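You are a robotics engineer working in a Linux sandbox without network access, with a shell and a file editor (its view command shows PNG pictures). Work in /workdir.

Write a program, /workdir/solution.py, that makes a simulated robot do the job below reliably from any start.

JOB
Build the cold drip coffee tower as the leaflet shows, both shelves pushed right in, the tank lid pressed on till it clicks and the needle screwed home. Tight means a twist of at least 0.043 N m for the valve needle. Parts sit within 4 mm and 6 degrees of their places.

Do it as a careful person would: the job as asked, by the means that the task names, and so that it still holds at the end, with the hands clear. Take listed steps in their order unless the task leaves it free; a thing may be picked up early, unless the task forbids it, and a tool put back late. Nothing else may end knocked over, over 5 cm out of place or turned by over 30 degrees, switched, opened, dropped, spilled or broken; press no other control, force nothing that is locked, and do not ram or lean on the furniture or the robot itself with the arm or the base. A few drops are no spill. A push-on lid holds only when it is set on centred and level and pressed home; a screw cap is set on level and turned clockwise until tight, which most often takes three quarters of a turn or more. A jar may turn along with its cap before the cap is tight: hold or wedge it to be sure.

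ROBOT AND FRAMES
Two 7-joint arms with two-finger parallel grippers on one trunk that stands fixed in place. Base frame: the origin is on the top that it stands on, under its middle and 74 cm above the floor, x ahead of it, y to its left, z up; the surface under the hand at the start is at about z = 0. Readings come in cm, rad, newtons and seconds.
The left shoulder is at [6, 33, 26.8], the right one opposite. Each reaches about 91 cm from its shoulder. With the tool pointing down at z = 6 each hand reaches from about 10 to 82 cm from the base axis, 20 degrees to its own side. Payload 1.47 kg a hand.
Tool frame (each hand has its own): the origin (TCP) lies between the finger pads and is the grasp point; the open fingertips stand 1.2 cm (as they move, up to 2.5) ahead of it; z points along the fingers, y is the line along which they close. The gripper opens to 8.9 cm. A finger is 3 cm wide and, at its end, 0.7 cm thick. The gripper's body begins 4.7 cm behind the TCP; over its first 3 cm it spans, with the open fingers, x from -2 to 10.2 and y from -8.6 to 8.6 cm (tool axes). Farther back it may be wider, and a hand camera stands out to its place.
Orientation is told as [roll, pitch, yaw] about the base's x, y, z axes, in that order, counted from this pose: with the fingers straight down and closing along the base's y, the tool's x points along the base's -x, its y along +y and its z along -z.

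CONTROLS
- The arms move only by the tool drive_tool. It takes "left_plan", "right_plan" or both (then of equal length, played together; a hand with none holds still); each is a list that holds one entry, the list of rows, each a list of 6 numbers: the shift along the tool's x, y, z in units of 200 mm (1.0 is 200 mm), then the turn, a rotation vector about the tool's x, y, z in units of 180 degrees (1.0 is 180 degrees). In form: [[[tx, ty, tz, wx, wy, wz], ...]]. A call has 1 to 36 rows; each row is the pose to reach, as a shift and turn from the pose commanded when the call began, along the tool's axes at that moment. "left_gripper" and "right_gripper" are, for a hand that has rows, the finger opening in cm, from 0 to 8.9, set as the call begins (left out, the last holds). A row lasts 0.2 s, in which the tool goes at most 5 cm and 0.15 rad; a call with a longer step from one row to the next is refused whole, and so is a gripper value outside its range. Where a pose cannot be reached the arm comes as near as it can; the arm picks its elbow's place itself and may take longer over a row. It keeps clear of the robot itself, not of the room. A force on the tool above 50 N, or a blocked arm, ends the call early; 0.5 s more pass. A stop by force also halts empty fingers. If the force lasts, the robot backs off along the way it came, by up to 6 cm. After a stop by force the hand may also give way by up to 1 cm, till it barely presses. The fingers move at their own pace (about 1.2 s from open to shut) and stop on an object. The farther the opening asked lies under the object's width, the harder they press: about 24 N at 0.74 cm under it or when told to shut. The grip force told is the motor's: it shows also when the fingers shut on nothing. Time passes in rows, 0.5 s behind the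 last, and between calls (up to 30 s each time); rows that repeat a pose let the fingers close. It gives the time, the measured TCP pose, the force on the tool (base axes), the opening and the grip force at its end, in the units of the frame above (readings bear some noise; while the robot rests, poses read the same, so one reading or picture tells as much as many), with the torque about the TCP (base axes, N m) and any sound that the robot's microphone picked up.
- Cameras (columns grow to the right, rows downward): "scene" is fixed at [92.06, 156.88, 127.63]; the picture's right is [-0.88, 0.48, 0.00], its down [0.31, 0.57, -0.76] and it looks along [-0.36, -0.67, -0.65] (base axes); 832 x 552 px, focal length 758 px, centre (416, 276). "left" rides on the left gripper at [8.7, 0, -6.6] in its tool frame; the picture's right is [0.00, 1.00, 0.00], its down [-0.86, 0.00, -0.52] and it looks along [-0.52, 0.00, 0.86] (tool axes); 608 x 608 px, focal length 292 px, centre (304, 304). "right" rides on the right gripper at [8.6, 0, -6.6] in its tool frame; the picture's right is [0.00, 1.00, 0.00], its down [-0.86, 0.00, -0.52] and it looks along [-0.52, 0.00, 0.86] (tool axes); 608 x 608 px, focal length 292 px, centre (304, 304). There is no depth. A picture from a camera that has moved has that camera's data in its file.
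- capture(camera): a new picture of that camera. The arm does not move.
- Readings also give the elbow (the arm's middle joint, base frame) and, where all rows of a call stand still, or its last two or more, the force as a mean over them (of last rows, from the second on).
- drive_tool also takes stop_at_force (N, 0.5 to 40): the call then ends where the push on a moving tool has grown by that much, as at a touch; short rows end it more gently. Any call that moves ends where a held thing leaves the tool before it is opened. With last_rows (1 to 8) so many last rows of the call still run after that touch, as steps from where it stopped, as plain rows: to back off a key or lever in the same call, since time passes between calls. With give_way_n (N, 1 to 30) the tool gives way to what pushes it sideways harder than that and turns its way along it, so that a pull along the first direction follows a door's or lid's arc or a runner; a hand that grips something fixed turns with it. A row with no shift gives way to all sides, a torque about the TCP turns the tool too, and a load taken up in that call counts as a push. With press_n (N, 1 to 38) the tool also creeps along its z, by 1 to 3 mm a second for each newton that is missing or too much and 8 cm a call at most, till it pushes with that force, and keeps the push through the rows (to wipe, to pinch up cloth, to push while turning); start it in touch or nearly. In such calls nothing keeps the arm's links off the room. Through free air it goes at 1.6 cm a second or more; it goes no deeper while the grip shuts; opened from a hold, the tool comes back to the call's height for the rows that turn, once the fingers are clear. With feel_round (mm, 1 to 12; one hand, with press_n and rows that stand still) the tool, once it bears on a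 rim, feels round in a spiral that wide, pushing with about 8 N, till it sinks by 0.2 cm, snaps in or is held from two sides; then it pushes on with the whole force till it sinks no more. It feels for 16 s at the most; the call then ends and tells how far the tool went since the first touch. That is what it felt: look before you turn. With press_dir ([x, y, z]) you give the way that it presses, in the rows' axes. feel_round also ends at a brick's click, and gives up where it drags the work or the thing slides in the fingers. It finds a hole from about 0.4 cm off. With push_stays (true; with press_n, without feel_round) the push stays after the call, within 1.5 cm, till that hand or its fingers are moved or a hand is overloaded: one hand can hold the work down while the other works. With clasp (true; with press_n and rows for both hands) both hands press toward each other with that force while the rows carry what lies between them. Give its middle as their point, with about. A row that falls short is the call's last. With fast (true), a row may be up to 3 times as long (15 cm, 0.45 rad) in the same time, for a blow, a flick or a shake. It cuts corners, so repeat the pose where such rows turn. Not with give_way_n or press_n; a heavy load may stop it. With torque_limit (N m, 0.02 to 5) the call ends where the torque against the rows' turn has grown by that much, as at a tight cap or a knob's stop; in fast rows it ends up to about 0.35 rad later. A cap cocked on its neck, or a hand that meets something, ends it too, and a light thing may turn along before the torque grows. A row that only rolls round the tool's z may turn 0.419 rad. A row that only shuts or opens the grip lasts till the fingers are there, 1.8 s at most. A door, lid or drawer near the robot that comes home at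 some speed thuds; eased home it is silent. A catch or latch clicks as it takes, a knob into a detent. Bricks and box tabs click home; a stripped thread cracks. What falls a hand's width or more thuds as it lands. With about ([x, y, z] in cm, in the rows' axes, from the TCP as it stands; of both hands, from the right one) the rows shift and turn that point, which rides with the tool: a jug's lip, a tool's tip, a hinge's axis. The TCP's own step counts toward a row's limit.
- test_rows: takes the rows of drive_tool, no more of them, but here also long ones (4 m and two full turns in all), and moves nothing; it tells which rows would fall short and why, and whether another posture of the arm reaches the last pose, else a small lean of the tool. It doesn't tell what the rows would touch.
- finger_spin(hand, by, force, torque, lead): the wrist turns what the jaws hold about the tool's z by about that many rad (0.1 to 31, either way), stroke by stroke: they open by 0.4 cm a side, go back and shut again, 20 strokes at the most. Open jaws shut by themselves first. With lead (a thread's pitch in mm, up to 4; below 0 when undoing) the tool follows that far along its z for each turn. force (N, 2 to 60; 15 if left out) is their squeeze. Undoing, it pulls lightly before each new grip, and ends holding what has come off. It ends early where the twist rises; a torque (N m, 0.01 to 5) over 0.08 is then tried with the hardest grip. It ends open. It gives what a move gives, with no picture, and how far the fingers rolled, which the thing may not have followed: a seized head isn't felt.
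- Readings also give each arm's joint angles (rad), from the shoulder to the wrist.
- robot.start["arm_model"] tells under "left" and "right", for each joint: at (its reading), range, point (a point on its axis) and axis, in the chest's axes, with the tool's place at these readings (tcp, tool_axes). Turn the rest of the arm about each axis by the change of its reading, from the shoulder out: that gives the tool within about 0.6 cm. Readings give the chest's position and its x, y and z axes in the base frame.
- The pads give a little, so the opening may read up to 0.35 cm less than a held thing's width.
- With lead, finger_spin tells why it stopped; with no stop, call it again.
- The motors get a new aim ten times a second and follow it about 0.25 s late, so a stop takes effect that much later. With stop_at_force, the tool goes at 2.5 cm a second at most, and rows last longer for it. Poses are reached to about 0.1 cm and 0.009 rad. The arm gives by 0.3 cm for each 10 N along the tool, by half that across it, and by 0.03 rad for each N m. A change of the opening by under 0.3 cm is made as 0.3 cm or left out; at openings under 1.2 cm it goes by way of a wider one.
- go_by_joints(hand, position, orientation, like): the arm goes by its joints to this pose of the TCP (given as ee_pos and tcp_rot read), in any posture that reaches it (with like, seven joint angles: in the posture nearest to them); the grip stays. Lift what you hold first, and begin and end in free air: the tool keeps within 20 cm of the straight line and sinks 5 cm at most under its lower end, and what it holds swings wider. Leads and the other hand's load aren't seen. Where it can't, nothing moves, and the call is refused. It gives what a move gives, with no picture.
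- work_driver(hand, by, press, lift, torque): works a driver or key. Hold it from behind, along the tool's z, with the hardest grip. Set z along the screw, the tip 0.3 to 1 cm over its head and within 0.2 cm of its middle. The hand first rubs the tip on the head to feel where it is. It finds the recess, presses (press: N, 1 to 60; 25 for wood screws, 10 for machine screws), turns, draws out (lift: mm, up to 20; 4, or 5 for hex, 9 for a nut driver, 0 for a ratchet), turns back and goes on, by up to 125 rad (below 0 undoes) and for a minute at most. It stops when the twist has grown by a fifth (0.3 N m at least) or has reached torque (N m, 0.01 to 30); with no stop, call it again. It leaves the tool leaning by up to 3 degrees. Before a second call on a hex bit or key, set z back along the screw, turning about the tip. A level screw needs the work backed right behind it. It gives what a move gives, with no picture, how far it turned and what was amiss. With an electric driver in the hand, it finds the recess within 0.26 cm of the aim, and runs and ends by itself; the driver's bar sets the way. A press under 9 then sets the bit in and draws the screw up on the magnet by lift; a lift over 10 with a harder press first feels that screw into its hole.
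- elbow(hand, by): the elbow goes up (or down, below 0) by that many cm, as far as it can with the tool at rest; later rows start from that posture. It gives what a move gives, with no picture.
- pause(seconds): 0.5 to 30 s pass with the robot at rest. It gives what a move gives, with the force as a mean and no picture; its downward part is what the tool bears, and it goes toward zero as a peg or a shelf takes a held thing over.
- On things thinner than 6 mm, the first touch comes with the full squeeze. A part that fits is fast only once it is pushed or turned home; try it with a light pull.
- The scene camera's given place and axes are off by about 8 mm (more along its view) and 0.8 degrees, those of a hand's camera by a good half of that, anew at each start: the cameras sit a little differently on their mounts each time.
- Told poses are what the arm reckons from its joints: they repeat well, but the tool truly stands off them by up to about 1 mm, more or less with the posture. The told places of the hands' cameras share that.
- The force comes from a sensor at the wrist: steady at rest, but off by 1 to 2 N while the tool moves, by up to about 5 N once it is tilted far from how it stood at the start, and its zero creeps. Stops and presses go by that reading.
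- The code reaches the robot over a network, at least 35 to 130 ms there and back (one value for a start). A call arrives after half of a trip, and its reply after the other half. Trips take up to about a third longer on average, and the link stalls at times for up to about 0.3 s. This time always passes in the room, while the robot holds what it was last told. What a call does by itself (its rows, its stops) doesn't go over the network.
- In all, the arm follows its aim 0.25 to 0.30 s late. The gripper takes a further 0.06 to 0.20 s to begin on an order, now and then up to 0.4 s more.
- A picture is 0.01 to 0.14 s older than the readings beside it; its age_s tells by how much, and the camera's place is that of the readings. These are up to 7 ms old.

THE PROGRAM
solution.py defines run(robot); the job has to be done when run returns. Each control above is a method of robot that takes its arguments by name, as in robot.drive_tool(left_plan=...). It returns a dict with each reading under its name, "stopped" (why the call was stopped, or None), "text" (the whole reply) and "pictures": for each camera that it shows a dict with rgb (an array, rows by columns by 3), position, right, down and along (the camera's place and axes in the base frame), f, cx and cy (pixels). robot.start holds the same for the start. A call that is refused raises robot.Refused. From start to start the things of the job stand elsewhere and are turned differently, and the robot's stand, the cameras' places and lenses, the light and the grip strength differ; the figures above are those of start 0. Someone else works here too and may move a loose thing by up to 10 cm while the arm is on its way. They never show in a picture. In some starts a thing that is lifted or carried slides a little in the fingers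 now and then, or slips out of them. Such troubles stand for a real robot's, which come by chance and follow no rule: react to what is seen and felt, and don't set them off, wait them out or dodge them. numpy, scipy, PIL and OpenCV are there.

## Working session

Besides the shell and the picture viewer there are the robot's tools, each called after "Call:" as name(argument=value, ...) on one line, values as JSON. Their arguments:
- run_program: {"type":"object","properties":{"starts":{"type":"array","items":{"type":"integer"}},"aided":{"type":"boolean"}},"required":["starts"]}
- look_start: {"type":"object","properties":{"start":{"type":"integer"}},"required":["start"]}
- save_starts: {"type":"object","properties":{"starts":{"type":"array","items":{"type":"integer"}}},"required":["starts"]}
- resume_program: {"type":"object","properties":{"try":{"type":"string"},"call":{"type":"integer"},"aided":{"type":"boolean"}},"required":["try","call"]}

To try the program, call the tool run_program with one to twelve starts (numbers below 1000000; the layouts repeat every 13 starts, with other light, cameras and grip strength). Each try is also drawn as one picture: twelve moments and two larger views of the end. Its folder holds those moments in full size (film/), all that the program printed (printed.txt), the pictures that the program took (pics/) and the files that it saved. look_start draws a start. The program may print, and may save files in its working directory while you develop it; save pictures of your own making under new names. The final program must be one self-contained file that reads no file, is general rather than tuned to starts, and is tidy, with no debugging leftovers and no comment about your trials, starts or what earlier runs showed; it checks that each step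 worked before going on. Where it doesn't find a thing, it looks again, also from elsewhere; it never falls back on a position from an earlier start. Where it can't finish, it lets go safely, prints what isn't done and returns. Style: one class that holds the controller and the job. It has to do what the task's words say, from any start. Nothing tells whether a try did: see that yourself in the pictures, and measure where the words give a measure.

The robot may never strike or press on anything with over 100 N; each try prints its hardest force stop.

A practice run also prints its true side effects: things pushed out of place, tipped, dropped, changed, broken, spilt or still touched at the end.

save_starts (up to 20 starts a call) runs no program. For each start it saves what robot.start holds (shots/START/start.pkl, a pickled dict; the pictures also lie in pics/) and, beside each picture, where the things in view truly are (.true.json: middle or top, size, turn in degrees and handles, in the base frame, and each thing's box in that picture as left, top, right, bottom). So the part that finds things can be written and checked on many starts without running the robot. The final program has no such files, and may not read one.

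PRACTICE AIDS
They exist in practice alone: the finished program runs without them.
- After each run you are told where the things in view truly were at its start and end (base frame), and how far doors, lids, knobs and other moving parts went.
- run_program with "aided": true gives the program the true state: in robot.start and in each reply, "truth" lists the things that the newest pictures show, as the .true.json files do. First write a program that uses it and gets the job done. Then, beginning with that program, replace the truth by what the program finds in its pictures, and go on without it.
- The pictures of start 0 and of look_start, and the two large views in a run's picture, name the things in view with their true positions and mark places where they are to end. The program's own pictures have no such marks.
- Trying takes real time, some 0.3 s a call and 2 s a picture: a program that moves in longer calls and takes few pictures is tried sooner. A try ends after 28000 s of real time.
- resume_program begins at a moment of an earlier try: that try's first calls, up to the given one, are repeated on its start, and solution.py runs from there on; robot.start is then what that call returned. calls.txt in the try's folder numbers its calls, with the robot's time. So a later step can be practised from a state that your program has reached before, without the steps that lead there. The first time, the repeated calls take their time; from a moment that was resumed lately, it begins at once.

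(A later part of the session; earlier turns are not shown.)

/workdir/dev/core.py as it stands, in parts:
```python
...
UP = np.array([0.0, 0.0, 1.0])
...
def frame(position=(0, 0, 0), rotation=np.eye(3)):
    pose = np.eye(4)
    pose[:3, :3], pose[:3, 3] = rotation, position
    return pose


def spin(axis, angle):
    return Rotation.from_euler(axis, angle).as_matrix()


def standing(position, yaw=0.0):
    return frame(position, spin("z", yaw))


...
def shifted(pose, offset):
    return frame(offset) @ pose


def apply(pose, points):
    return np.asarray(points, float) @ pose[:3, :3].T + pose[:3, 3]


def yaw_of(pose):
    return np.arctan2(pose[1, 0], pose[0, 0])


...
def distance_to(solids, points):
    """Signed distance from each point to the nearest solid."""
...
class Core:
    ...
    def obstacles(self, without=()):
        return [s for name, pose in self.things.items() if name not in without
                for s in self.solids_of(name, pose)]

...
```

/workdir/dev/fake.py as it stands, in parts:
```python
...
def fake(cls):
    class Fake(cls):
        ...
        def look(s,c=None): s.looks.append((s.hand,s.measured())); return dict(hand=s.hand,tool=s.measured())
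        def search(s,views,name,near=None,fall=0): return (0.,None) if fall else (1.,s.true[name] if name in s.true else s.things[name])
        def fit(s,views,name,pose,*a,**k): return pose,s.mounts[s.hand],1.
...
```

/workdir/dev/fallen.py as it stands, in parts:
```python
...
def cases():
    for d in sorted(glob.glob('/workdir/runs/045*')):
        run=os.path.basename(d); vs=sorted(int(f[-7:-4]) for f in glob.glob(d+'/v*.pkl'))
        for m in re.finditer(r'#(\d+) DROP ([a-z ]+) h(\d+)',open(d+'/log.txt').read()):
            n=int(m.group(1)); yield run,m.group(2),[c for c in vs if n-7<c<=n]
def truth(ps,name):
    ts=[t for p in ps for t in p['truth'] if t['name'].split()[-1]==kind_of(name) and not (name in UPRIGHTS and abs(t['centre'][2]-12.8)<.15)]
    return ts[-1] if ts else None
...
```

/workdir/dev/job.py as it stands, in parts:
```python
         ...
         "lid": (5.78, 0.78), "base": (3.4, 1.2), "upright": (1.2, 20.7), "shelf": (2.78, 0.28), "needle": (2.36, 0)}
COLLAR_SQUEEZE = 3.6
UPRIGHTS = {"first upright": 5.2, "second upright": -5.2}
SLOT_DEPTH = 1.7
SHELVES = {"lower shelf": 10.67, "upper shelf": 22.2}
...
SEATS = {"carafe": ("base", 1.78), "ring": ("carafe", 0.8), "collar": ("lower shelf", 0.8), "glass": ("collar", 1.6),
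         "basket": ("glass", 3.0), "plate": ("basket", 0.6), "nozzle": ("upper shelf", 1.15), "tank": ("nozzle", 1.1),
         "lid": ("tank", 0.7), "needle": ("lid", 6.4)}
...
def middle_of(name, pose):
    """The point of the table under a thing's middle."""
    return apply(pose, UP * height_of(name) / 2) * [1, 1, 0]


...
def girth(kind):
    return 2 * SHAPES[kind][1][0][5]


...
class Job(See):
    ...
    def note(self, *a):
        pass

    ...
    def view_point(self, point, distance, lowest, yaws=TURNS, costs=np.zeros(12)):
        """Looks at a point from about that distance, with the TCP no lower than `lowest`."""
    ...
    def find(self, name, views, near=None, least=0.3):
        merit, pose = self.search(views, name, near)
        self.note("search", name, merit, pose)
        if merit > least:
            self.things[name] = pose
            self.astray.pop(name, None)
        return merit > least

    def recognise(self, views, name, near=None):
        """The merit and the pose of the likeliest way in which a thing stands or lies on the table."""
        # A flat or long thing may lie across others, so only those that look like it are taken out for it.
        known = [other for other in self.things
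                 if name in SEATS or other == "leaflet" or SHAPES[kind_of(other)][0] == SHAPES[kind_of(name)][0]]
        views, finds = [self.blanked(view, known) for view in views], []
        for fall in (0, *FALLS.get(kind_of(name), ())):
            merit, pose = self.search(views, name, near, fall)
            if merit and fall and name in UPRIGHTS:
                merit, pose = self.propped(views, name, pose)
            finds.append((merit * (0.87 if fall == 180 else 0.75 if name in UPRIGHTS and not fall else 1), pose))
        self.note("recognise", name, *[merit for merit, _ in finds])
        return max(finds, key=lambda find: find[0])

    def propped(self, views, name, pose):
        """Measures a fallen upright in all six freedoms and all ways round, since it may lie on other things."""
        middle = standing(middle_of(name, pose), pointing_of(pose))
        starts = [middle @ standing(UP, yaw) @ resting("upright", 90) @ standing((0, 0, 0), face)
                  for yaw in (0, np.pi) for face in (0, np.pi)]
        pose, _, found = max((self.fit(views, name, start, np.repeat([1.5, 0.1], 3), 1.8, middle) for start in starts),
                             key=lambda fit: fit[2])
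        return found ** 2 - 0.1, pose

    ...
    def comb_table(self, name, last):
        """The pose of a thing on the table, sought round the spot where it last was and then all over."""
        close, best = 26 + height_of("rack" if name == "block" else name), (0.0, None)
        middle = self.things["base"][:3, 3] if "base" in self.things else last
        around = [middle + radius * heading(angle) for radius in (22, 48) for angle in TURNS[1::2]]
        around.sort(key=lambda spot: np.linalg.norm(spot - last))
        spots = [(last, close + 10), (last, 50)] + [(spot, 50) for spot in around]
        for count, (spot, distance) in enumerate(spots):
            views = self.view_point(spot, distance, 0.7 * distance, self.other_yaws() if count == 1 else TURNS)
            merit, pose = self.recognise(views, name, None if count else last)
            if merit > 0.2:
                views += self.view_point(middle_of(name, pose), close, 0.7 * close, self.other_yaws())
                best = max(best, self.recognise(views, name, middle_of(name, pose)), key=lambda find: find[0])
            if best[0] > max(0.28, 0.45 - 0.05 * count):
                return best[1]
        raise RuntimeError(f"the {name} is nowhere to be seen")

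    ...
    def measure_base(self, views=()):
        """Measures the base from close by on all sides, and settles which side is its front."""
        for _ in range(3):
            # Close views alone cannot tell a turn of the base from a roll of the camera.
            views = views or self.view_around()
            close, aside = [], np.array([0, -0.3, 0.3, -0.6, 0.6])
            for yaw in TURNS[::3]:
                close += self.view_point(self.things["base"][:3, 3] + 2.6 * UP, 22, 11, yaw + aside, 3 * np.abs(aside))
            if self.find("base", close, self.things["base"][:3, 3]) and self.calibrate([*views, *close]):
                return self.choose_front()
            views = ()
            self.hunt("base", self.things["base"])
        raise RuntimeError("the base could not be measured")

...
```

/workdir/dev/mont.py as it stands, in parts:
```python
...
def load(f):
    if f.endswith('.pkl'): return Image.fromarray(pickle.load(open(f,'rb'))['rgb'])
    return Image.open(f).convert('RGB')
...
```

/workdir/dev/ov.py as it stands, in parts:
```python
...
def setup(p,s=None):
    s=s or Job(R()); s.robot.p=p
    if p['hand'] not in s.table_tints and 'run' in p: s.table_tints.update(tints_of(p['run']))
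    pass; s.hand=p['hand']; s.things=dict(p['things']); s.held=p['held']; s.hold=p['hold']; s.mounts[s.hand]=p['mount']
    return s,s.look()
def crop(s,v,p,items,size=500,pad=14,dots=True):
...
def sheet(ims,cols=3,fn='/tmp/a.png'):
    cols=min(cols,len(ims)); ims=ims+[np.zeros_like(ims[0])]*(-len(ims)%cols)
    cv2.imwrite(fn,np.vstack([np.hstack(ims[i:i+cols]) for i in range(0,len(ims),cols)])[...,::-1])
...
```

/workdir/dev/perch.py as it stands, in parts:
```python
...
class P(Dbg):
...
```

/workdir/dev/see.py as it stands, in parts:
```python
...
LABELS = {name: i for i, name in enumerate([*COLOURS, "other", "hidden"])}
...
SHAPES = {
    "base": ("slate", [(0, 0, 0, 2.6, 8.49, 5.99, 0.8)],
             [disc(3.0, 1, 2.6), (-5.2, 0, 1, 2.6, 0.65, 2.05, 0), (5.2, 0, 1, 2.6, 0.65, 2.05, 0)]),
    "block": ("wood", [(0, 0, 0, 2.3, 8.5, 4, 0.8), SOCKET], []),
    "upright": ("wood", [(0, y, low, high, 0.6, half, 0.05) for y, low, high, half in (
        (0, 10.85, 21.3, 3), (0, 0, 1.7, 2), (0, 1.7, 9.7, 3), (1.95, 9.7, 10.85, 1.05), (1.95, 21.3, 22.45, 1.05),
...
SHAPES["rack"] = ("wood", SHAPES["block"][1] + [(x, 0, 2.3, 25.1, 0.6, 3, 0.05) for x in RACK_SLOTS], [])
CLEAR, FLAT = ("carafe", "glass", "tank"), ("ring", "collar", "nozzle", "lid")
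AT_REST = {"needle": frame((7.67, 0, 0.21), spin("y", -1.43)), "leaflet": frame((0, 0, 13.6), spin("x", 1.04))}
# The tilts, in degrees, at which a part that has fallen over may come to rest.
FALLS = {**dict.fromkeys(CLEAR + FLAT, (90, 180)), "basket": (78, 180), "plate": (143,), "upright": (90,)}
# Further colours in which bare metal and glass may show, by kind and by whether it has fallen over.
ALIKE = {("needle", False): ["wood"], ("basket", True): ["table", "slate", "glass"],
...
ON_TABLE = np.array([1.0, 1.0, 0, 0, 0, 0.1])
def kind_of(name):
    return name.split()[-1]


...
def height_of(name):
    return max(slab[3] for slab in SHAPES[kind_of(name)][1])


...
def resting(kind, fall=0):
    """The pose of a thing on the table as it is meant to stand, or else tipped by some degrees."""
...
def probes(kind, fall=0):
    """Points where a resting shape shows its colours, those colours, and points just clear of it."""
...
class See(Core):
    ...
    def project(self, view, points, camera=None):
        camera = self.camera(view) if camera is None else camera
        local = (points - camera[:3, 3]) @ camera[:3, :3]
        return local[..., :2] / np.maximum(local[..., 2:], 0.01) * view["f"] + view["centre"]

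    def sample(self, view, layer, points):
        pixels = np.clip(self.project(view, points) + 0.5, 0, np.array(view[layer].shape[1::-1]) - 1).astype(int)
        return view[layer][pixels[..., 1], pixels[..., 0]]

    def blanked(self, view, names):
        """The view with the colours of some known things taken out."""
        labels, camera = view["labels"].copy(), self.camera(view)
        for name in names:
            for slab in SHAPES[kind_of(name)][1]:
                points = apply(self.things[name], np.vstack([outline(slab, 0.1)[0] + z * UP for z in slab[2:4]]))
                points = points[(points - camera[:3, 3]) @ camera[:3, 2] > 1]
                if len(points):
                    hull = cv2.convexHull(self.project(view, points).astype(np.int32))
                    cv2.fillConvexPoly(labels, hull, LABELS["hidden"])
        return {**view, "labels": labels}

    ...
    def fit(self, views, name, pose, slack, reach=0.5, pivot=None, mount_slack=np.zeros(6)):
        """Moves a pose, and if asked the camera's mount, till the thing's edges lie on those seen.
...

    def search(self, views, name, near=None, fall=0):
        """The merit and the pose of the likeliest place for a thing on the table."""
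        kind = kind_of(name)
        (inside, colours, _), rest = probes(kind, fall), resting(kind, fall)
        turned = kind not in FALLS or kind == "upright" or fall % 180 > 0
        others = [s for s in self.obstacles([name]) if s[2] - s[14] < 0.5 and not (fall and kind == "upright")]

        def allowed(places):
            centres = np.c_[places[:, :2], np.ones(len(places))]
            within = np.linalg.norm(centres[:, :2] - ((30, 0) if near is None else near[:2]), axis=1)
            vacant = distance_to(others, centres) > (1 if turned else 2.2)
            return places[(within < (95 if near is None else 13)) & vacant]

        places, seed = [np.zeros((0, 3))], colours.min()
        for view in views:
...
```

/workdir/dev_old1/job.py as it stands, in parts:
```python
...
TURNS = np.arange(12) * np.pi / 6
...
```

```bash
cd /workdir; python3 - <<'E'
import glob,re,os
n=0
for f in sorted(glob.glob('runs/*/log.txt')):
    run=f.split('/')[1]
    if int(run[:3])<36 or run[:3] in('045','079'): continue
    L=open(f).read().split('\n'); whole=any('search lower shelf' in l for l in L[:40]); n+=whole
    for i,l in enumerate(L):
        if ' LOST ' in l and 'INJECT' not in L[i-1]:
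            name=re.search(r'LOST ([a-z ]+) \[',l).group(1)
            how=re.search(r'CALL (\w+)',L[i+1]); how=how.group(1)[:2] if how else '--'
            t=next((x for x in L[i:i+60] if 'TRUE' in x and name.split()[-1] in x),'')
            t=re.findall(name.split()[-1]+r' \[[^\]]*\] z\[[^\]]*\] y\S+ t\d+',t)
            print(run[:3],run[9:],l.split()[0],name,how,re.search(r'\[(\S+ \S+ \S+)',l).group(1),'->',*[re.sub(r' y\S+','',x[len(name.split()[-1]):]) for x in t[:1]])
print(n,'whole runs')
E
for f in runs/06[3-9]*/printed.txt runs/046*/printed.txt; do grep -H "slipped" $f | grep -v '#' | sed 's/runs.//;s/.printed.txt//' ; done | head -30
```

```text
050 60 #47 basket -- 63.27 42.24 8.60 ->  [59.8, 28.8] z[0.0, 4.0] t180
050 60 #75 carafe -- 74.72 28.82 9.38 ->  [78.1, 22.2] z[0.0, 7.2] t0
050 60 #129 tank dr 44.38 35.81 9.03 ->
050 60 #144 collar -- 45.57 43.10 8.17 ->  [46.2, 48.1] z[0.0, 1.8] t0
050 60 #176 first upright -- 65.46 38.85 7.81 ->  [8.7, 7.5] z[0.6, 25.1] t0
050 61 #49 glass -- 33.60 53.50 9.15 ->  [34.9, 55.2] z[-1.0, 6.0] t90
050 61 #118 carafe -- 29.78 62.07 9.38 ->  [23.6, 65.2] z[0.0, 7.2] t0
050 61 #153 basket -- 20.00 23.97 8.66 ->  [10.6, 23.3] z[-1.5, 6.3] t78
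050 61 #294 ring -- 19.91 33.93 10.20 ->  [15.6, 35.9] z[0.0, 1.7] t0
050 61 #338 first upright -- 28.02 49.77 7.84 ->  [29.9, 0.1] z[0.6, 25.1] t0
050 62 #45 glass -- 25.18 58.62 9.11 ->  [26.1, 61.9] z[-1.0, 6.0] t90
050 62 #129 tank -- 38.02 63.14 9.36 ->  [28.1, 70.5] z[-1.0, 6.8] t90
050 62 #176 carafe -- 37.71 42.55 9.33 ->  [32.1, 39.4] z[0.0, 7.2] t0
050 62 #222 first upright -- 38.55 5.96 7.84 ->  [20.9, -2.8] z[0.6, 25.1] t0
050 63 #49 tank -- 68.69 55.78 9.26 ->  [69.5, 57.3] z[-1.4, 8.7] t38
050 63 #158 carafe -- 44.45 56.57 9.36 ->  [40.5, 50.0] z[0.0, 7.2] t0
050 63 #191 glass -- 35.28 38.49 9.11 ->  [37.1, 35.6] z[-0.6, 5.6] t90
050 63 #238 nozzle -- 55.03 49.52 8.24 ->  [61.4, 43.9] z[0.0, 2.3] t0
050 63 #270 first upright -- 20.22 -9.29 7.84 ->  [15.5, -1.1] z[0.5, 25.1] t4
050 64 #48 basket -- 61.50 24.18 8.68 ->  [60.6, 19.3] z[0.0, 4.0] t0
050 64 #80 tank -- 61.35 49.57 9.46 ->  [62.5, 48.0] z[-1.7, 9.0] t38
050 64 #189 ring -- 50.06 7.62 8.12 ->  [48.8, -0.6] z[0.0, 1.7] t0
050 64 #220 first upright -- 50.29 5.32 7.75 ->  [8.8, 9.6] z[0.6, 25.1] t0
050 67 #55 carafe -- 40.51 74.43 9.36 ->  [42.6, 73.3] z[-0.6, 6.4] t90
050 67 #109 basket -- 25.20 30.24 8.73 ->  [25.8, 33.4] z[0.0, 4.0] t0
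050 67 #150 tank -- 30.28 60.78 9.41 ->  [30.5, 58.8] z[-1.7, 9.0] t38
050 67 #374 collar -- 53.57 38.58 8.15 ->  [52.5, 43.1] z[0.0, 1.8] t0
050 67 #426 first upright -- 14.95 -11.59 7.89 ->  [29.6, -3.7] z[0.5, 25.1] t4
053 85 #85 ring dr 55.93 4.93 2.99 ->  [56.2, 5.0] z[0.0, 1.7] t0
053 85 #176 lower shelf dr 18.85 -11.01 8.07 ->  [43.2, 1.7] z[0.0, 1.0] t0
053 86 #322 nozzle dr 38.34 19.38 28.57 ->  [39.2, 20.4] z[23.2, 25.5] t0
053 87 #430 tank dr 26.37 74.96 9.05 ->  [28.1, 83.5] z[-1.2, 7.0] t90
055 70 #294 basket -- 58.66 26.10 15.04 ->  [60.1, 29.0] z[0.0, 4.0] t0
055 70 #385 nozzle dr 52.27 24.61 2.54 ->  [52.9, 23.7] z[0.0, 2.3] t0
055 84 #329 glass dr 33.79 -58.90 9.01 ->  [32.4, -49.4] z[-0.3, 5.3] t90
055 84 #493 upper shelf -- 24.23 16.21 12.02 ->  [29.6, -14.3] z[10.6, 11.6] t0
055 84 #544 nozzle go 34.74 -28.63 26.53 ->  [22.1, -29.0] z[0.0, 2.3] t0
055 90 #87 ring -- 43.02 9.20 11.59 ->  [44.2, 9.6] z[0.0, 1.7] t0
055 90 #156 second upright -- 15.33 6.93 9.62 ->  [22.9, -10.7] z[1.0, 2.2] t90
055 94 #286 basket dr 38.83 29.06 20.21 ->  [39.1, 28.7] z[14.4, 22.0] t35
056 98 #161 second upright go 31.66 10.67 8.80 ->  [31.0, 25.9] z[0.0, 1.2] t90
057 92 #190 second upright -- 31.12 8.07 12.74 ->  [28.4, 21.8] z[0.0, 3.7] t90
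064 149 #243 lower shelf dr 5.94 -18.25 2.94 ->  [4.5, -18.1] z[0.0, 1.0] t0
064 149 #355 collar dr 38.64 -32.04 8.41 ->  [43.5, -34.7] z[0.0, 1.8] t180
068 154 #314 basket dr 50.33 51.40 8.92 ->  [50.2, 51.5] z[0.0, 4.0] t0
068 154 #330 basket -- 50.23 51.45 9.03 ->  [50.0, 49.7] z[0.0, 4.0] t0
068 154 #344 basket dr 49.97 49.51 8.84 ->  [49.8, 49.3] z[0.0, 4.0] t0
070 156 #209 lower shelf dr 49.32 18.44 2.33 ->  [48.5, 20.1] z[0.0, 1.0] t0
073 107 #300 glass -- 53.20 48.52 14.45 ->  [50.5, 51.5] z[0.0, 6.1] t0
073 142 #246 collar dr 38.20 18.90 11.95 ->  [38.2, 18.9] z[10.8, 12.6] t0
073 142 #325 plate -- 50.62 31.39 22.63 ->  [51.8, 30.2] z[0.0, 2.4] t0
073 146 #441 lid -- 49.04 41.65 28.98 ->  [49.5, 51.6] z[0.0, 1.6] t180
073 149 #162 carafe dr 25.44 -52.63 11.86 ->  [25.4, -51.0] z[-0.3, 6.1] t90
075 149 #173 carafe dr 29.95 -46.83 11.89 ->  [27.9, -50.5] z[-1.1, 6.9] t90
075 149 #486 ring dr 38.57 -32.23 1.80 ->  [38.7, -32.3] z[0.0, 1.7] t0
118 whole runs
063_start135:plate: it slipped out of the fingers
065_start153:upper shelf: it slipped out of the fingers
065_start153:tank: it slipped out of the fingers
065_start154:basket: it slipped out of the fingers
065_start154:basket: it slipped out of the fingers
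065_start154:basket: it slipped out of the fingers
065_start156:nozzle: it slipped out of the fingers
```

```bash
cd /workdir; cat dev/cases.py; python3 - <<'E'
import pickle,collections
C=pickle.load(open('dev/cases.pkl','rb'))
D=collections.defaultdict(collections.Counter)
for run,name,calls,t in C:
    if t['centre'][2]<4.5: D[name.split()[-1]][round(t['tilt'])]+=1
for k,v in D.items(): print(k,dict(v))
E
grep -A22 "LOST tank" runs/050_start63/log.txt | cut -c1-130; grep -A14 "LOST tank" runs/050_start64/log.txt | cut -c1-130; grep -h DROP runs/045*/log.txt | grep -E "tank|glass" | sed 's/.*DROP //' | cut -c1-70
```

```text
"""all saved hunts with truth"""
import sys,os; os.environ['OMP_NUM_THREADS']='1'; sys.path.insert(0,'/workdir/dev')
from fallen import *
def hunts():
    for f in sorted(glob.glob('/workdir/runs/*/log.txt')):
        d=os.path.dirname(f); run=os.path.basename(d)
        if int(run[:3])<45: continue
        log=open(f).read(); seen=[]
        for m in re.finditer(r'#(\d+) recognise ([a-z ]+?) [\d.]',log):
            n,name=int(m.group(1)),m.group(2)
            seen.append((n,name))
        for (n0,a),(n1,b) in zip(seen,seen[1:]):
            if a==b and 0<n1-n0<8 and all(os.path.exists(f'{d}/v{n:03d}.pkl') for n in (n0,n1)): yield run,a,[n0,n1]
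if __name__=='__main__':
    out=[]; had=set()
    for run,name,calls in list(hunts())+[c for c in cases()]:
        try: ps=[load(run,c) for c in calls]
        except Exception as e: continue
        if not ps or not ps[-1]['truth']: continue
        t=truth(ps,name)
        if not t or name in ('needle','block','base') or name in SHELVES: continue
        key=(run,name,tuple(t['centre']),calls[-1])
        if key in had: continue
        had.add(key); out.append((run,name,calls,t))
    pickle.dump(out,open('/workdir/dev/cases.pkl','wb'))
    from collections import Counter
    print(Counter((kind_of(n),round(t['tilt']/10)*10) for _,n,_,t in out))
carafe {90: 16, 0: 23, 180: 1}
lid {180: 24, 0: 8, 90: 1, 45: 1, 155: 1, 161: 1}
ring {0: 20}
tank {38: 110, 0: 10, 90: 8}
basket {0: 13, 180: 2, 78: 17, 80: 11}
collar {0: 6, 180: 1, 90: 1}
upright {90: 195, 85: 1, 83: 1, 99: 1, 84: 1}
glass {90: 16, 0: 3}
nozzle {0: 9}
plate {0: 12, 143: 2}
#49 LOST tank [68.69 55.78 9.26 y-73.2 t57.2]
#51 recognise tank 0:0.23 90:0.42 180:0.29
#53 recognise tank 0:0.22 90:0.35 180:0.22
#55 recognise tank 0:0.39 90:0.36 180:0.42
#57 recognise tank 0:0.26 90:0.34 180:0.33
#59 recognise tank 0:0.26 90:0.32 180:0.27
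#61 recognise tank 0:0.19 90:0.26 180:0.26
#63 recognise tank 0:0.22 90:0.44 180:0.25
#65 recognise tank 0:0.36 90:0.32 180:0.24
#65 hunted tank [68.74 56.00 0.00 y0.0 t0.0]
#65    TRUE tank [69.5, 57.3] z[-1.4, 8.7] y-145.0 t38
#68 refit tank 0.28 [0.04 0.19 0.  ] [68.79 56.19 0.00 y0.0 t0.0]
#70 recognise tank 0:0.26 90:0.40 180:0.38
#72 recognise tank 0:0.22 90:0.40 180:0.32
#74 recognise tank 0:0.30 90:0.45 180:0.29
#76 recognise tank 0:0.45 90:0.40 180:0.45
#76 hunted tank [68.80 56.19 0.00 y0.0 t0.0]
#76    TRUE tank [69.5, 57.3] z[-1.4, 8.7] y-145.0 t38
#79 refit tank 0.20 [0.28 0.33 0.  ] [69.07 56.52 0.00 y0.0 t0.0]
#81 recognise tank 0:0.25 90:0.43 180:0.40
#83 recognise tank 0:0.23 90:0.25 180:0.21
#85 recognise tank 0:0.49 90:0.41 180:0.49
#87 recognise tank 0:0.34 90:0.39 180:0.37
#80 LOST tank [61.35 49.57 9.46 y120.1 t57.3]
#82 recognise tank 0:0.44 90:0.44 180:0.46
#84 recognise tank 0:0.35 90:0.37 180:0.33
#86 recognise tank 0:0.46 90:0.47 180:0.48
#88 recognise tank 0:0.51 90:0.39 180:0.36
#88 hunted tank [61.63 49.51 0.00 y0.0 t0.0]
#88    TRUE tank [62.5, 48.0] z[-1.7, 9.0] y166.0 t38
#91 refit tank 0.27 [-0.03  0.18  0.  ] [61.60 49.69 0.00 y0.0 t0.0]
#93 recognise tank 0:0.57 90:0.51 180:0.47
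#95 recognise tank 0:0.46 90:0.39 180:0.32
#95 hunted tank [61.84 49.43 0.00 y0.0 t0.0]
#95    TRUE tank [62.5, 48.0] z[-1.7, 9.0] y166.0 t38
#98 refit tank 0.20 [ 0.11 -0.15  0.  ] [61.95 49.29 0.00 y0.0 t0.0]
#100 recognise tank 0:0.46 90:0.44 180:0.38
#102 recognise tank 0:0.29 90:0.41 180:0.31
tank h18 ([-0.5, 1.9], 3.7, 'tilt', 38, 'yaw', -135.0)
glass h5 ([-3.7, 5.9], 2.5, 'tilt', 90, 'yaw', 29.0)
tank h15 ([-0.7, 0.7], 3.6, 'tilt', 0, 'yaw', 75.0)
glass h16 ([7.5, 3.9], 2.5, 'tilt', 90, 'yaw', -61.0)
tank h25 ([13.6, -2.4], 2.9, 'tilt', 90, 'yaw', -26.0)
glass h9 ([2.6, 8.0], 2.5, 'tilt', 90, 'yaw', -18.0)
tank h5 ([-2.7, -7.5], 2.9, 'tilt', 90, 'yaw', 161.0)
glass h5 ([-0.1, -0.1], 3.1, 'tilt', 0, 'yaw', 58.0)
tank h10 ([6.7, 6.7], 2.9, 'tilt', 90, 'yaw', -46.0)
glass h12 ([8.7, -5.7], 2.5, 'tilt', 90, 'yaw', -122.0)
tank h9 ([-0.3, 0.3], 3.6, 'tilt', 0, 'yaw', -149.0)
glass h12 ([0.6, 9.6], 2.5, 'tilt', 90, 'yaw', 169.0)
tank h10 ([-6.8, -1.3], 2.9, 'tilt', 90, 'yaw', 105.0)
glass h12 ([0.1, 0.1], 3.1, 'tilt', 0, 'yaw', 33.0)
tank h9 ([2.6, 7.9], 2.9, 'tilt', 90, 'yaw', 159.0)
glass h19 ([15.9, -1.4], 2.5, 'tilt', 90, 'yaw', -124.0)
```

```bash
cd /workdir; cp -r dev dev_old10; python3 - <<'E'
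p='/workdir/dev/see.py'; s=open(p).read()
s=s.replace('''FALLS = {**dict.fromkeys(CLEAR + FLAT, (90, 180)), "basket": (78, 180), "plate": (143,), "upright": (90,)}
''','''FALLS = {**dict.fromkeys(("carafe", *FLAT), (90, 180)), "glass": (59, 90, 180), "tank": (38, 90, 180),
         "basket": (78, 180), "plate": (143,), "upright": (90,)}
''')
open(p,'w').write(s)
E
cat > dev/rec2.py <<'E'
"""two-view recognition on saved drops, with 3-D errors"""
import sys,os; os.environ['OMP_NUM_THREADS']='1'; sys.path.insert(0,'/workdir/dev')
from fallen import *
import time
from multiprocessing import Pool
def perch_cases():
    for f in sorted(glob.glob('/workdir/runs/079*/log.txt')):
        run=f.split('/')[-2]
        for m in re.finditer(r'DROP (\w+) on ([a-z ]+) \[(\d+), (\d+)\] h\d+ \(',open(f).read()):
            calls=[int(m.group(3)),int(m.group(4))]; ps=[load(run,c) for c in calls]; t=truth(ps,m.group(1))
            if t['centre'][2]>0 and m.group(1)!='needle': yield run,m.group(1),calls,t
def table_cases():
    seen={}
    for c in pickle.load(open('/workdir/dev/cases.pkl','rb')):
        run,name,calls,t=c
        if name in SEATS and t['centre'][2]<4.5 and len(calls)==2:
            k=(run,name,tuple(np.round(t['centre'])))
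            if seen.setdefault(k,0)<1: seen[k]+=1; yield c
def one(c):
    run,name,calls,t=c
    cv2.setNumThreads(1)
    s=None; vs=[]; ps=[load(run,k) for k in calls]
    for p in ps: s,v=setup(p,s); vs.append(v)
    s.things.pop(name,None); s.held=None
    cen=np.array(t['centre'])
    ok=[s.sample(v,'sight',cen+np.array([[2,0,0],[-2,0,0],[0,2,0],[0,-2,0.]])).min()==np.inf for v in vs]
    if not all(ok): return None
    notes=[]; s.note=lambda *a: notes.append(' '.join(f'{x:.2f}' for x in a[2:] if isinstance(x,float)))
    t0=time.process_time(); tag=f"{run[:3]}_{run[9:]} {calls[-1]} {name} z{cen[2]} t{t['tilt']}"
    m1,p1=s.recognise(vs[:1],name,cen*[1,1,0]+(2,1,0)) if os.environ.get('ONE') else (1,None)
    first='' if p1 is None else f" first m{m1:.2f} e{np.linalg.norm(middle_of(name,p1)[:2]-cen[:2]):.1f}"
    m,pose=s.recognise(vs,name,cen*[1,1,0]+(2,1,0))
    if pose is None: return tag+" NONE",None
    tilt=np.degrees(np.arccos(np.clip(pose[2,2],-1,1))); err=np.linalg.norm(apply(pose,UP*height_of(name)/2)-cen)
    dt=abs(tilt-t['tilt']); dt=min(dt,abs(180-tilt-t['tilt'])) if name=='carafe' else dt
    bad=dt>8 or err>0.6 or m<0.3
    return f"{tag}->{tilt:.0f} m{m:.2f} e{err:.1f}{first} [{' / '.join(notes)}] {time.process_time()-t0:.0f}s"+' BAD'*int(bad),crop(s,vs[-1],ps[-1],[(name,pose)],150)
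if __name__=='__main__':
    C=list(perch_cases() if sys.argv[1]=='p' else table_cases())
    if len(sys.argv)>2 and sys.argv[2]!='all': C=[c for c in C if c[1] in sys.argv[2].split(',')]
    with Pool(2) as P: R_=[r for r in P.map(one,C,1) if r]
    print('\n'.join(r[0] for r in R_ if len(sys.argv)>2 or 'BAD' in r[0] or 'NONE' in r[0])); print(sum('BAD' in r[0] or 'NONE' in r[0] for r in R_),'bad of',len(R_))
    ims=[r[1] for r in R_ if r[1] is not None]
    if ims: sheet(ims,8)
E
time python3 dev/rec2.py t; time python3 dev/rec2.py p all
```

```text
048_54 397 lid z0.8 t180->0 m0.63 e0.1 [0.63 0.28 0.59] 4s BAD
048_54 452 lid z0.8 t180->0 m0.69 e0.1 [0.69 0.29 0.63] 2s BAD
050_60 79 carafe z3.6 t0->180 m0.13 e0.0 [0.10 0.05 0.13] 1s BAD
055_93 77 carafe z3.6 t0->0 m0.10 e0.1 [0.10 0.04 0.06] 2s BAD
055_93 504 lid z0.8 t180->0 m0.39 e0.1 [0.39 0.22 0.36] 1s BAD
045_40 176 lid z2.3 t45->90 m0.15 e1.8 [0.12 0.15 0.12] 1s BAD
045_43 154 collar z1.9 t0->90 m0.17 e1.7 [0.04 0.17 0.02] 1s BAD
045_44 173 lid z1.9 t155->0 m0.60 e1.1 [0.60 0.32 0.40] 1s BAD
045_47 89 basket z2.4 t78->78 m0.27 e0.1 [0.05 0.27 0.11] 3s BAD
045_47 176 lid z1.7 t161->0 m0.69 e0.9 [0.69 0.29 0.54] 1s BAD
045_50 63 glass z2.5 t90->59 m0.37 e1.4 [0.18 0.37 0.30 0.23] 4s BAD
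11 bad of 141
079_158 77 plate z1.2 t180->143 m0.40 e0.4 [0.23 0.40] 1s BAD
079_158 132 nozzle z2.2 t0->90 m0.05 e11.8 [0.00 0.05 0.00] 2s BAD
079_158 167 ring z2.1 t37->90 m0.19 e1.0 [0.18 0.19 0.17] 3s BAD
079_158 201 lid z1.8 t0->90 m0.06 e3.6 [0.01 0.06 0.01] 2s BAD
079_158 331 basket z2.7 t58 NONE
079_158 349 glass z2.8 t60->0 m0.21 e0.7 [0.21 0.14 0.18 0.19] 4s BAD
079_159 99 plate z3.8 t0->143 m0.01 e4.7 [0.01 0.01] 1s BAD
079_159 166 ring z2.1 t38->0 m0.36 e1.3 [0.36 0.25 0.26] 2s BAD
079_159 216 glass z5.7 t0->59 m0.03 e10.9 [0.00 0.03 0.02 0.02] 3s BAD
079_159 284 carafe z2.9 t90->90 m0.52 e0.3 [0.25 0.52 0.27] 2s
079_159 304 basket z2.5 t21->0 m0.56 e0.7 [0.56 0.13 0.21] 3s BAD
079_159 341 collar z2.5 t128->90 m0.26 e0.5 [0.04 0.26 0.06] 2s BAD
079_159 363 lid z1.8 t0->90 m0.14 e10.5 [0.02 0.14 0.02] 1s BAD
079_159 413 nozzle z3.8 t0->90 m0.24 e2.8 [0.07 0.24 0.03] 2s BAD
079_159 470 tank z3.8 t90->90 m0.23 e1.7 [0.07 0.16 0.23 0.08] 4s BAD
079_160 112 collar z0.9 t0->0 m0.81 e0.1 [0.81 0.27 0.41] 2s
079_160 167 glass z3.7 t56 NONE
079_160 194 ring z1.9 t0->90 m0.17 e2.0 [0.03 0.17 0.02] 2s BAD
079_160 238 lid z1.5 t19->180 m0.24 e0.7 [0.04 0.17 0.24] 2s BAD
079_160 274 basket z2.6 t22->0 m0.46 e0.9 [0.46 0.16 0.19] 5s BAD
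079_160 313 plate z1.9 t18 NONE
079_160 356 tank z2.9 t90->90 m0.60 e0.0 [0.24 0.38 0.60 0.19] 5s
079_160 377 nozzle z4.7 t43->90 m0.06 e3.7 [0.01 0.06 0.01] 2s BAD
079_161 86 collar z2.2 t59->90 m0.38 e0.4 [0.02 0.38 0.04] 2s BAD
079_161 105 ring z1.9 t0->90 m0.16 e3.1 [0.04 0.16 0.04] 2s BAD
079_161 139 tank z4.6 t0->90 m0.08 e5.4 [0.02 0.05 0.08 0.01] 3s BAD
079_161 174 basket z3.9 t146->0 m0.03 e13.0 [0.03 0.00 0.00] 0s BAD
079_161 207 plate z1.2 t0->0 m0.94 e0.0 [0.94 0.48] 1s
079_161 258 glass z2.8 t58->59 m0.61 e0.2 [0.23 0.61 0.30 0.21] 4s
079_161 279 lid z0.8 t0->0 m0.66 e0.1 [0.66 0.18 0.31] 2s
079_161 354 nozzle z3.8 t0 NONE
079_161 386 carafe z4.6 t0->90 m0.06 e3.6 [0.01 0.06 0.01] 2s BAD
26 bad of 32
real	4m25.673s
user	8m8.790s
sys	0m25.301s

real	0m43.034s
user	1m18.792s
sys	0m3.274s
```

```bash
cd /workdir; python3 - <<'E'
p='/workdir/dev/see.py'; s=open(p).read()
s=s.replace('''        """The view with the colours of some known things taken out."""
        labels, camera = view["labels"].copy(), self.camera(view)
        for name in names:
''','''        """The view with the colours of some known things taken out; what lies on a broad thing stays in."""
        labels, camera = view["labels"].copy(), self.camera(view)
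        for name in names:
            covered = np.zeros_like(labels)
''')
s=s.replace('''                    hull = cv2.convexHull(self.project(view, points).astype(np.int32))
                    cv2.fillConvexPoly(labels, hull, LABELS["hidden"])
''','''                    cv2.fillConvexPoly(covered, cv2.convexHull(self.project(view, points).astype(np.int32)), 1)
            own = kind_of(name) not in BROAD or labels == LABELS[SHAPES[kind_of(name)][0]]
            labels[(covered > 0) & own] = LABELS["hidden"]
''')
s=s.replace('''CLEAR, FLAT = ("carafe", "glass", "tank"), ("ring", "collar", "nozzle", "lid")
''','''CLEAR, FLAT = ("carafe", "glass", "tank"), ("ring", "collar", "nozzle", "lid")
BROAD = ("base", "shelf", "block")
''')
s=s.replace('''    def search(self, views, name, near=None, fall=0):
        """The merit and the pose of the likeliest place for a thing on the table."""''','''    def search(self, views, name, near=None, fall=0, over=()):
        """The merit and the pose of the likeliest place for a thing on the table, clear of all but those in `over`."""''')
s=s.replace('''        others = [s for s in self.obstacles([name]) if s[2] - s[14] < 0.5 and not (fall and kind == "upright")]
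''','''        others = [s for s in self.obstacles([name, *over]) if s[2] - s[14] < 0.5]
''')
open(p,'w').write(s)
p='/workdir/dev/job.py'; s=open(p).read()
s=s.replace('''            merit, pose = self.search(views, name, near, fall)
            if merit and fall and name in UPRIGHTS:
''','''            over = self.things if fall and name in UPRIGHTS else broad
            merit, pose = self.search(views, name, near, fall, over)
            if merit and fall and name in UPRIGHTS:
''')
s=s.replace('''        views, finds = [self.blanked(view, known) for view in views], []
''','''        broad = [other for other in self.things if name in SEATS and kind_of(other) in BROAD]
        views, finds = [self.blanked(view, known) for view in views], []
''')
s=s.replace('''        self.note("recognise", name, *[merit for merit, _ in finds])
''','''        if len(views) > 1 and name in SEATS and name in FALLS and distance_to(self.obstacles(), near + UP) < 5:
            finds.append(self.perched(views, name, near))
        self.note("recognise", name, *[merit for merit, _ in finds])
''')
s=s.replace('''    def propped(self, views, name, pose):''','''    def perched(self, views, name, spot):
        """Measures a round part near a spot in all freedoms, since it may rest on or against other things."""
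        (inside, colours, _), votes = probes(name), 1.0
        grid = spot + np.mgrid[-4:4:0.2, -4:4:0.2, 1:7:0.2].reshape(3, -1).T
        for view in views:
            blur = 0.3 * girth(name) * view["f"] / np.linalg.norm(self.camera(view)[:3, 3] - spot)
            patch = cv2.GaussianBlur((view["labels"] == colours[0]).astype(np.float32), (0, 0), blur)
            votes = votes * self.sample({**view, "patch": patch}, "patch", grid)
        middle, finds = frame(grid[votes.argmax()]), []
        for tilt in TURNS[:7]:
            for yaw in np.linspace(0, 2 * np.pi, int(9 * np.sin(tilt)) + 1, endpoint=False):
                pivot = middle @ frame(rotation=spin("yz", (tilt, yaw)))
                pose, _, found = self.fit(views, name, pivot @ frame(-inside.mean(axis=0)), [1, 1, 1, 0.3, 0.3, 0], 0.8, pivot)
                shown = np.mean([self.sample(view, "labels", apply(pose, inside)) == colours for view in views])
                finds.append((found * shown, pose))
        return max(finds, key=lambda find: find[0])

    def propped(self, views, name, pose):''')
open(p,'w').write(s)
p='/workdir/dev/fake.py'; s=open(p).read()
s=s.replace("def search(s,views,name,near=None,fall=0):","def search(s,views,name,near=None,fall=0,over=()):")
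open(p,'w').write(s)
E
time ONE=1 python3 dev/rec2.py p all | cut -c5-
```

```text
158 77 plate z1.2 t180->172 m0.59 e0.5 first m0.65 e0.4 [0.65 0.60 / 0.43 0.41 0.59] 4s
158 132 nozzle z2.2 t0->22 m0.58 e1.4 first m0.67 e0.4 [0.67 0.39 0.30 / 0.46 0.35 0.23 0.58] 7s BAD
158 167 ring z2.1 t37->115 m0.34 e0.9 first m0.32 e0.4 [0.32 0.24 0.15 / 0.19 0.22 0.18 0.34] 8s BAD
158 201 lid z1.8 t0->6 m0.61 e0.4 first m0.59 e0.2 [0.59 0.31 0.23 / 0.33 0.19 0.17 0.61] 7s
158 331 basket z2.7 t58->83 m0.37 e0.9 first m0.22 e3.0 [0.22 0.14 0.05 / 0.18 0.11 0.08 0.37] 16s BAD
158 349 glass z2.8 t60->60 m0.31 e0.1 first m0.26 e0.3 [0.20 0.25 0.23 0.26 / 0.21 0.16 0.18 0.19 0.31] 10s
159 99 plate z3.8 t0->6 m0.97 e0.1 first m0.66 e0.9 [0.54 0.66 / 0.46 0.58 0.97] 6s
159 166 ring z2.1 t38->25 m0.62 e0.5 first m0.37 e0.3 [0.37 0.21 0.25 / 0.31 0.23 0.25 0.62] 6s BAD
159 216 glass z5.7 t0->179 m0.76 e1.7 first m0.45 e0.6 [0.45 0.38 0.37 0.27 / 0.35 0.32 0.30 0.32 0.76] 10s BAD
159 284 carafe z2.9 t90->90 m0.54 e0.3 first m0.64 e0.3 [0.28 0.64 0.35 / 0.30 0.54 0.30 0.32] 6s
159 304 basket z2.5 t21->19 m0.85 e0.2 first m0.54 e0.8 [0.54 0.18 0.28 / 0.53 0.16 0.19 0.85] 9s
159 341 collar z2.5 t128->125 m0.78 e0.1 first m0.37 e0.4 [0.29 0.37 0.33 / 0.30 0.35 0.26 0.78] 7s
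159 363 lid z1.8 t0->6 m0.95 e0.1 first m0.59 e0.1 [0.59 0.32 0.24 / 0.52 0.25 0.22 0.95] 5s
159 413 nozzle z3.8 t0->2 m0.99 e0.3 first m0.64 e0.4 [0.64 0.43 0.30 / 0.53 0.36 0.30 0.99] 6s
159 470 tank z3.8 t90->90 m0.63 e1.6 first m0.66 e1.3 [0.34 0.39 0.66 0.30 / 0.30 0.37 0.63 0.27 0.46] 10s BAD
160 112 collar z0.9 t0->0 m0.80 e0.1 first m0.88 e0.1 [0.88 0.30 0.61 / 0.80 0.25 0.43] 3s
160 167 glass z3.7 t56->55 m0.89 e0.3 first m0.36 e0.7 [0.36 0.23 0.34 0.29 / 0.31 0.31 0.30 0.25 0.89] 10s
160 194 ring z1.9 t0->8 m0.73 e0.7 first m0.67 e0.1 [0.67 0.30 0.30 / 0.60 0.25 0.23 0.73] 6s BAD
160 238 lid z1.5 t19->21 m0.96 e0.1 first m0.73 e0.1 [0.73 0.25 0.33 / 0.69 0.22 0.28 0.96] 5s
160 274 basket z2.6 t22->21 m0.82 e0.2 first m0.72 e0.8 [0.72 0.19 0.27 / 0.47 0.16 0.19 0.82] 11s
160 313 plate z1.9 t18->16 m0.92 e0.0 first m0.60 e0.6 [0.54 0.60 / 0.43 0.53 0.92] 5s
160 356 tank z2.9 t90->90 m0.59 e0.0 first m0.73 e0.1 [0.33 0.34 0.73 0.27 / 0.26 0.35 0.59 0.20 0.59] 12s
160 377 nozzle z4.7 t43->57 m0.39 e3.9 first m0.34 e0.1 [0.28 0.34 0.18 / 0.18 0.26 0.12 0.39] 6s BAD
161 86 collar z2.2 t59->61 m0.60 e0.4 first m0.30 e1.2 [0.23 0.30 0.15 / 0.17 0.29 0.14 0.60] 6s
161 105 ring z1.9 t0->10 m0.76 e0.5 first m0.44 e0.1 [0.44 0.25 0.17 / 0.40 0.27 0.11 0.76] 7s BAD
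161 139 tank z4.6 t0->171 m0.28 e1.2 first m0.31 e0.0 [0.20 0.20 0.29 0.31 / 0.18 0.17 0.25 0.24 0.28] 10s BAD
161 174 basket z3.9 t146->112 m0.32 e6.4 first m0.19 e0.5 [0.10 0.19 0.18 / 0.08 0.17 0.16 0.32] 10s BAD
161 207 plate z1.2 t0->2 m0.95 e0.2 first m0.95 e0.0 [0.95 0.63 / 0.94 0.48 0.95] 4s
161 258 glass z2.8 t58->59 m0.59 e0.2 first m0.59 e0.1 [0.29 0.59 0.34 0.24 / 0.26 0.59 0.29 0.18 0.36] 12s
161 279 lid z0.8 t0->9 m0.82 e0.2 first m0.59 e0.1 [0.59 0.19 0.37 / 0.65 0.19 0.30 0.82] 7s BAD
161 354 nozzle z3.8 t0->1 m0.94 e0.1 first m0.23 e0.5 [0.00 0.23 0.07 / 0.00 0.21 0.06 0.94] 8s
161 386 carafe z4.6 t0->180 m0.10 e1.0 first m0.08 e1.7 [0.06 0.08 0.02 / 0.09 0.05 0.10 0.09] 7s BAD
ad of 32
real	2m15.344s
user	4m14.584s
sys	0m7.812s
```

```bash
cd /workdir; python3 - <<'E'
p='/workdir/dev/job.py'; s=open(p).read()
s=s.replace('''        if len(views) > 1 and name in SEATS and name in FALLS and distance_to(self.obstacles(), near + UP) < 5:
            finds.append(self.perched(views, name, near))
''','')
old=s[s.index("    def perched(self"):s.index("    def propped(self")]
new='''    def perched(self, views, name, guess):
        """The merit and the pose of a round part that may rest on or against other things, measured from close by."""
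        (inside, colours, _), spot, votes = probes(name), middle_of(name, guess), 1.0
        for turn in (np.pi / 2, np.pi):
            views = views + self.view_point(spot + 2 * UP, 21, 9 + height_of(name), yaw_of(self.aim) + turn + SIDEWAYS)
        grid = spot + np.mgrid[-4:4:0.2, -4:4:0.2, 1:7:0.2].reshape(3, -1).T
        for view in views:
            blur = 0.3 * girth(name) * view["f"] / np.linalg.norm(self.camera(view)[:3, 3] - spot)
            patch = cv2.GaussianBlur((view["labels"] == colours[0]).astype(np.float32), (0, 0), blur)
            votes *= 0.01 + self.sample({**view, "patch": patch}, "patch", grid)
        middle = grid[votes.argmax()]
        rests = [guess] + [standing(middle * [1, 1, 0]) @ resting(name, fall) for fall in (0, 180)]
        starts = [(shifted(rest, level * UP), None, ON_TABLE, 1.0) for rest in rests for level in (0, 1.0, 2.3, 2.6)]
        for tilt in TURNS[:7]:
            for yaw in np.linspace(0, 2 * np.pi, int(9 * np.sin(tilt)) + 1, endpoint=False):
                pivot = frame(middle, spin("yz", (tilt, yaw)))
                starts.append((pivot @ frame(-inside.mean(axis=0)), pivot, [1, 1, 1, 0.3, 0.3, 0], 0.88))
        finds = []
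        for start, pivot, slack, weight in starts:
            pose, _, found = self.fit(views, name, start, slack, 0.8, pivot)
            shown = np.mean([self.sample(view, "labels", apply(pose, inside)) == colours for view in views])
            finds.append((weight * found * np.sqrt(shown) * (0.72 if pose[2, 2] < -0.9 else 0.8), pose))
        self.note("perched", name, *[merit for merit, _ in finds[:12]], max(merit for merit, _ in finds[12:]))
        return max(finds, key=lambda find: find[0])

'''
s=s.replace(old,new)
s=s.replace('''                best = max(best, self.recognise(views, name, middle_of(name, pose)), key=lambda find: find[0])
''','''                merit, pose = self.recognise(views, name, middle_of(name, pose))
                if merit and name in SEATS and name in FALLS and distance_to(self.obstacles(), middle_of(name, pose)) < 4:
                    merit, pose = self.perched(views, name, pose)
                best = max(best, (merit, pose), key=lambda find: find[0])
''')
s=s.replace('''            close, aside = [], np.array([0, -0.3, 0.3, -0.6, 0.6])
            for yaw in TURNS[::3]:
                close += self.view_point(self.things["base"][:3, 3] + 2.6 * UP, 22, 11, yaw + aside, 3 * np.abs(aside))
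''','''            close, top = [], self.things["base"][:3, 3] + 2.6 * UP
            for yaw in TURNS[::3]:
                close += self.view_point(top, 22, 11, yaw + SIDEWAYS, 3 * np.abs(SIDEWAYS))
''')
s=s.replace('''COLLAR_SQUEEZE = 3.6
''','''COLLAR_SQUEEZE = 3.6
SIDEWAYS = np.array([0, -0.3, 0.3, -0.6, 0.6])
''')
open(p,'w').write(s)
p='/workdir/dev/rec2.py'; s=open(p).read()
s=s.replace('''    if pose is None: return tag''','''    s.view_point=lambda *a: []
    if m and distance_to(s.obstacles(),middle_of(name,pose))<4: m,pose=s.perched(vs,name,pose)
    if pose is None: return tag''')
open(p,'w').write(s)
E
sed -i 's/for x in a\[2:\] if/for x in a[2:][-1:] if/' dev/rec2.py; time python3 dev/rec2.py p all | cut -c5-
```

```text
158 77 plate z1.2 t180->0 m0.43 e0.4 [0.41 / 0.38] 5s BAD
158 132 nozzle z2.2 t0->0 m0.47 e0.4 [0.24 / 0.41] 7s
158 167 ring z2.1 t37->115 m0.29 e0.9 [0.17 / 0.29] 8s BAD
158 201 lid z1.8 t0->6 m0.44 e0.4 [0.17 / 0.44] 7s
158 331 basket z2.7 t58->82 m0.31 e1.4 [0.08 / 0.31] 12s BAD
158 349 glass z2.8 t60->60 m0.29 e0.1 [0.19 / 0.29] 8s BAD
159 99 plate z3.8 t0->0 m0.73 e0.1 [0.57 / 0.68] 6s
159 166 ring z2.1 t38->0 m0.38 e0.3 [0.24 / 0.38] 5s BAD
159 216 glass z5.7 t0->0 m0.70 e0.1 [0.32 / 0.51] 9s
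159 284 carafe z2.9 t90->89 m0.57 e0.6 [0.27 / 0.57] 5s
159 304 basket z2.5 t21->19 m0.60 e0.2 [0.19 / 0.60] 7s
159 341 collar z2.5 t128->126 m0.54 e0.3 [0.27 / 0.54] 6s
159 363 lid z1.8 t0->0 m0.71 e0.1 [0.21 / 0.67] 4s
159 413 nozzle z3.8 t0->0 m0.79 e0.4 [0.30 / 0.70] 6s
159 470 tank z3.8 t90->90 m0.59 e1.6 [0.27 / 0.30] 9s BAD
160 112 collar z0.9 t0->0 m0.81 e0.1 [0.43] 2s
160 167 glass z3.7 t56->55 m0.63 e0.3 [0.23 / 0.63] 9s
160 194 ring z1.9 t0->0 m0.66 e0.1 [0.24 / 0.54] 6s
160 238 lid z1.5 t19->21 m0.67 e0.1 [0.28 / 0.67] 5s
160 274 basket z2.6 t22->20 m0.59 e0.3 [0.20 / 0.59] 10s
160 313 plate z1.9 t18->16 m0.65 e0.0 [0.54 / 0.65] 5s
160 356 tank z2.9 t90->90 m0.53 e0.0 [0.19 / 0.34] 11s
160 377 nozzle z4.7 t43->43 m0.52 e0.1 [0.12 / 0.52] 8s
161 86 collar z2.2 t59->61 m0.41 e0.5 [0.14 / 0.41] 6s
161 105 ring z1.9 t0->0 m0.65 e0.1 [0.11 / 0.57] 7s
161 139 tank z4.6 t0->90 m0.26 e1.9 [0.23 / 0.26] 9s BAD
161 174 basket z3.9 t146->89 m0.46 e7.3 [0.16 / 0.46] 12s BAD
161 207 plate z1.2 t0->0 m0.94 e0.0 [0.49] 1s
161 258 glass z2.8 t58->59 m0.59 e0.2 [0.20 / 0.28] 10s
161 279 lid z0.8 t0->0 m0.65 e0.1 [0.30 / 0.59] 7s
161 354 nozzle z3.8 t0->0 m0.76 e0.1 [0.05 / 0.67] 7s
161 386 carafe z4.6 t0->180 m0.25 e0.1 [0.10 / 0.12] 6s BAD
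d of 32
real	2m2.566s
user	3m54.102s
sys	0m6.290s
```

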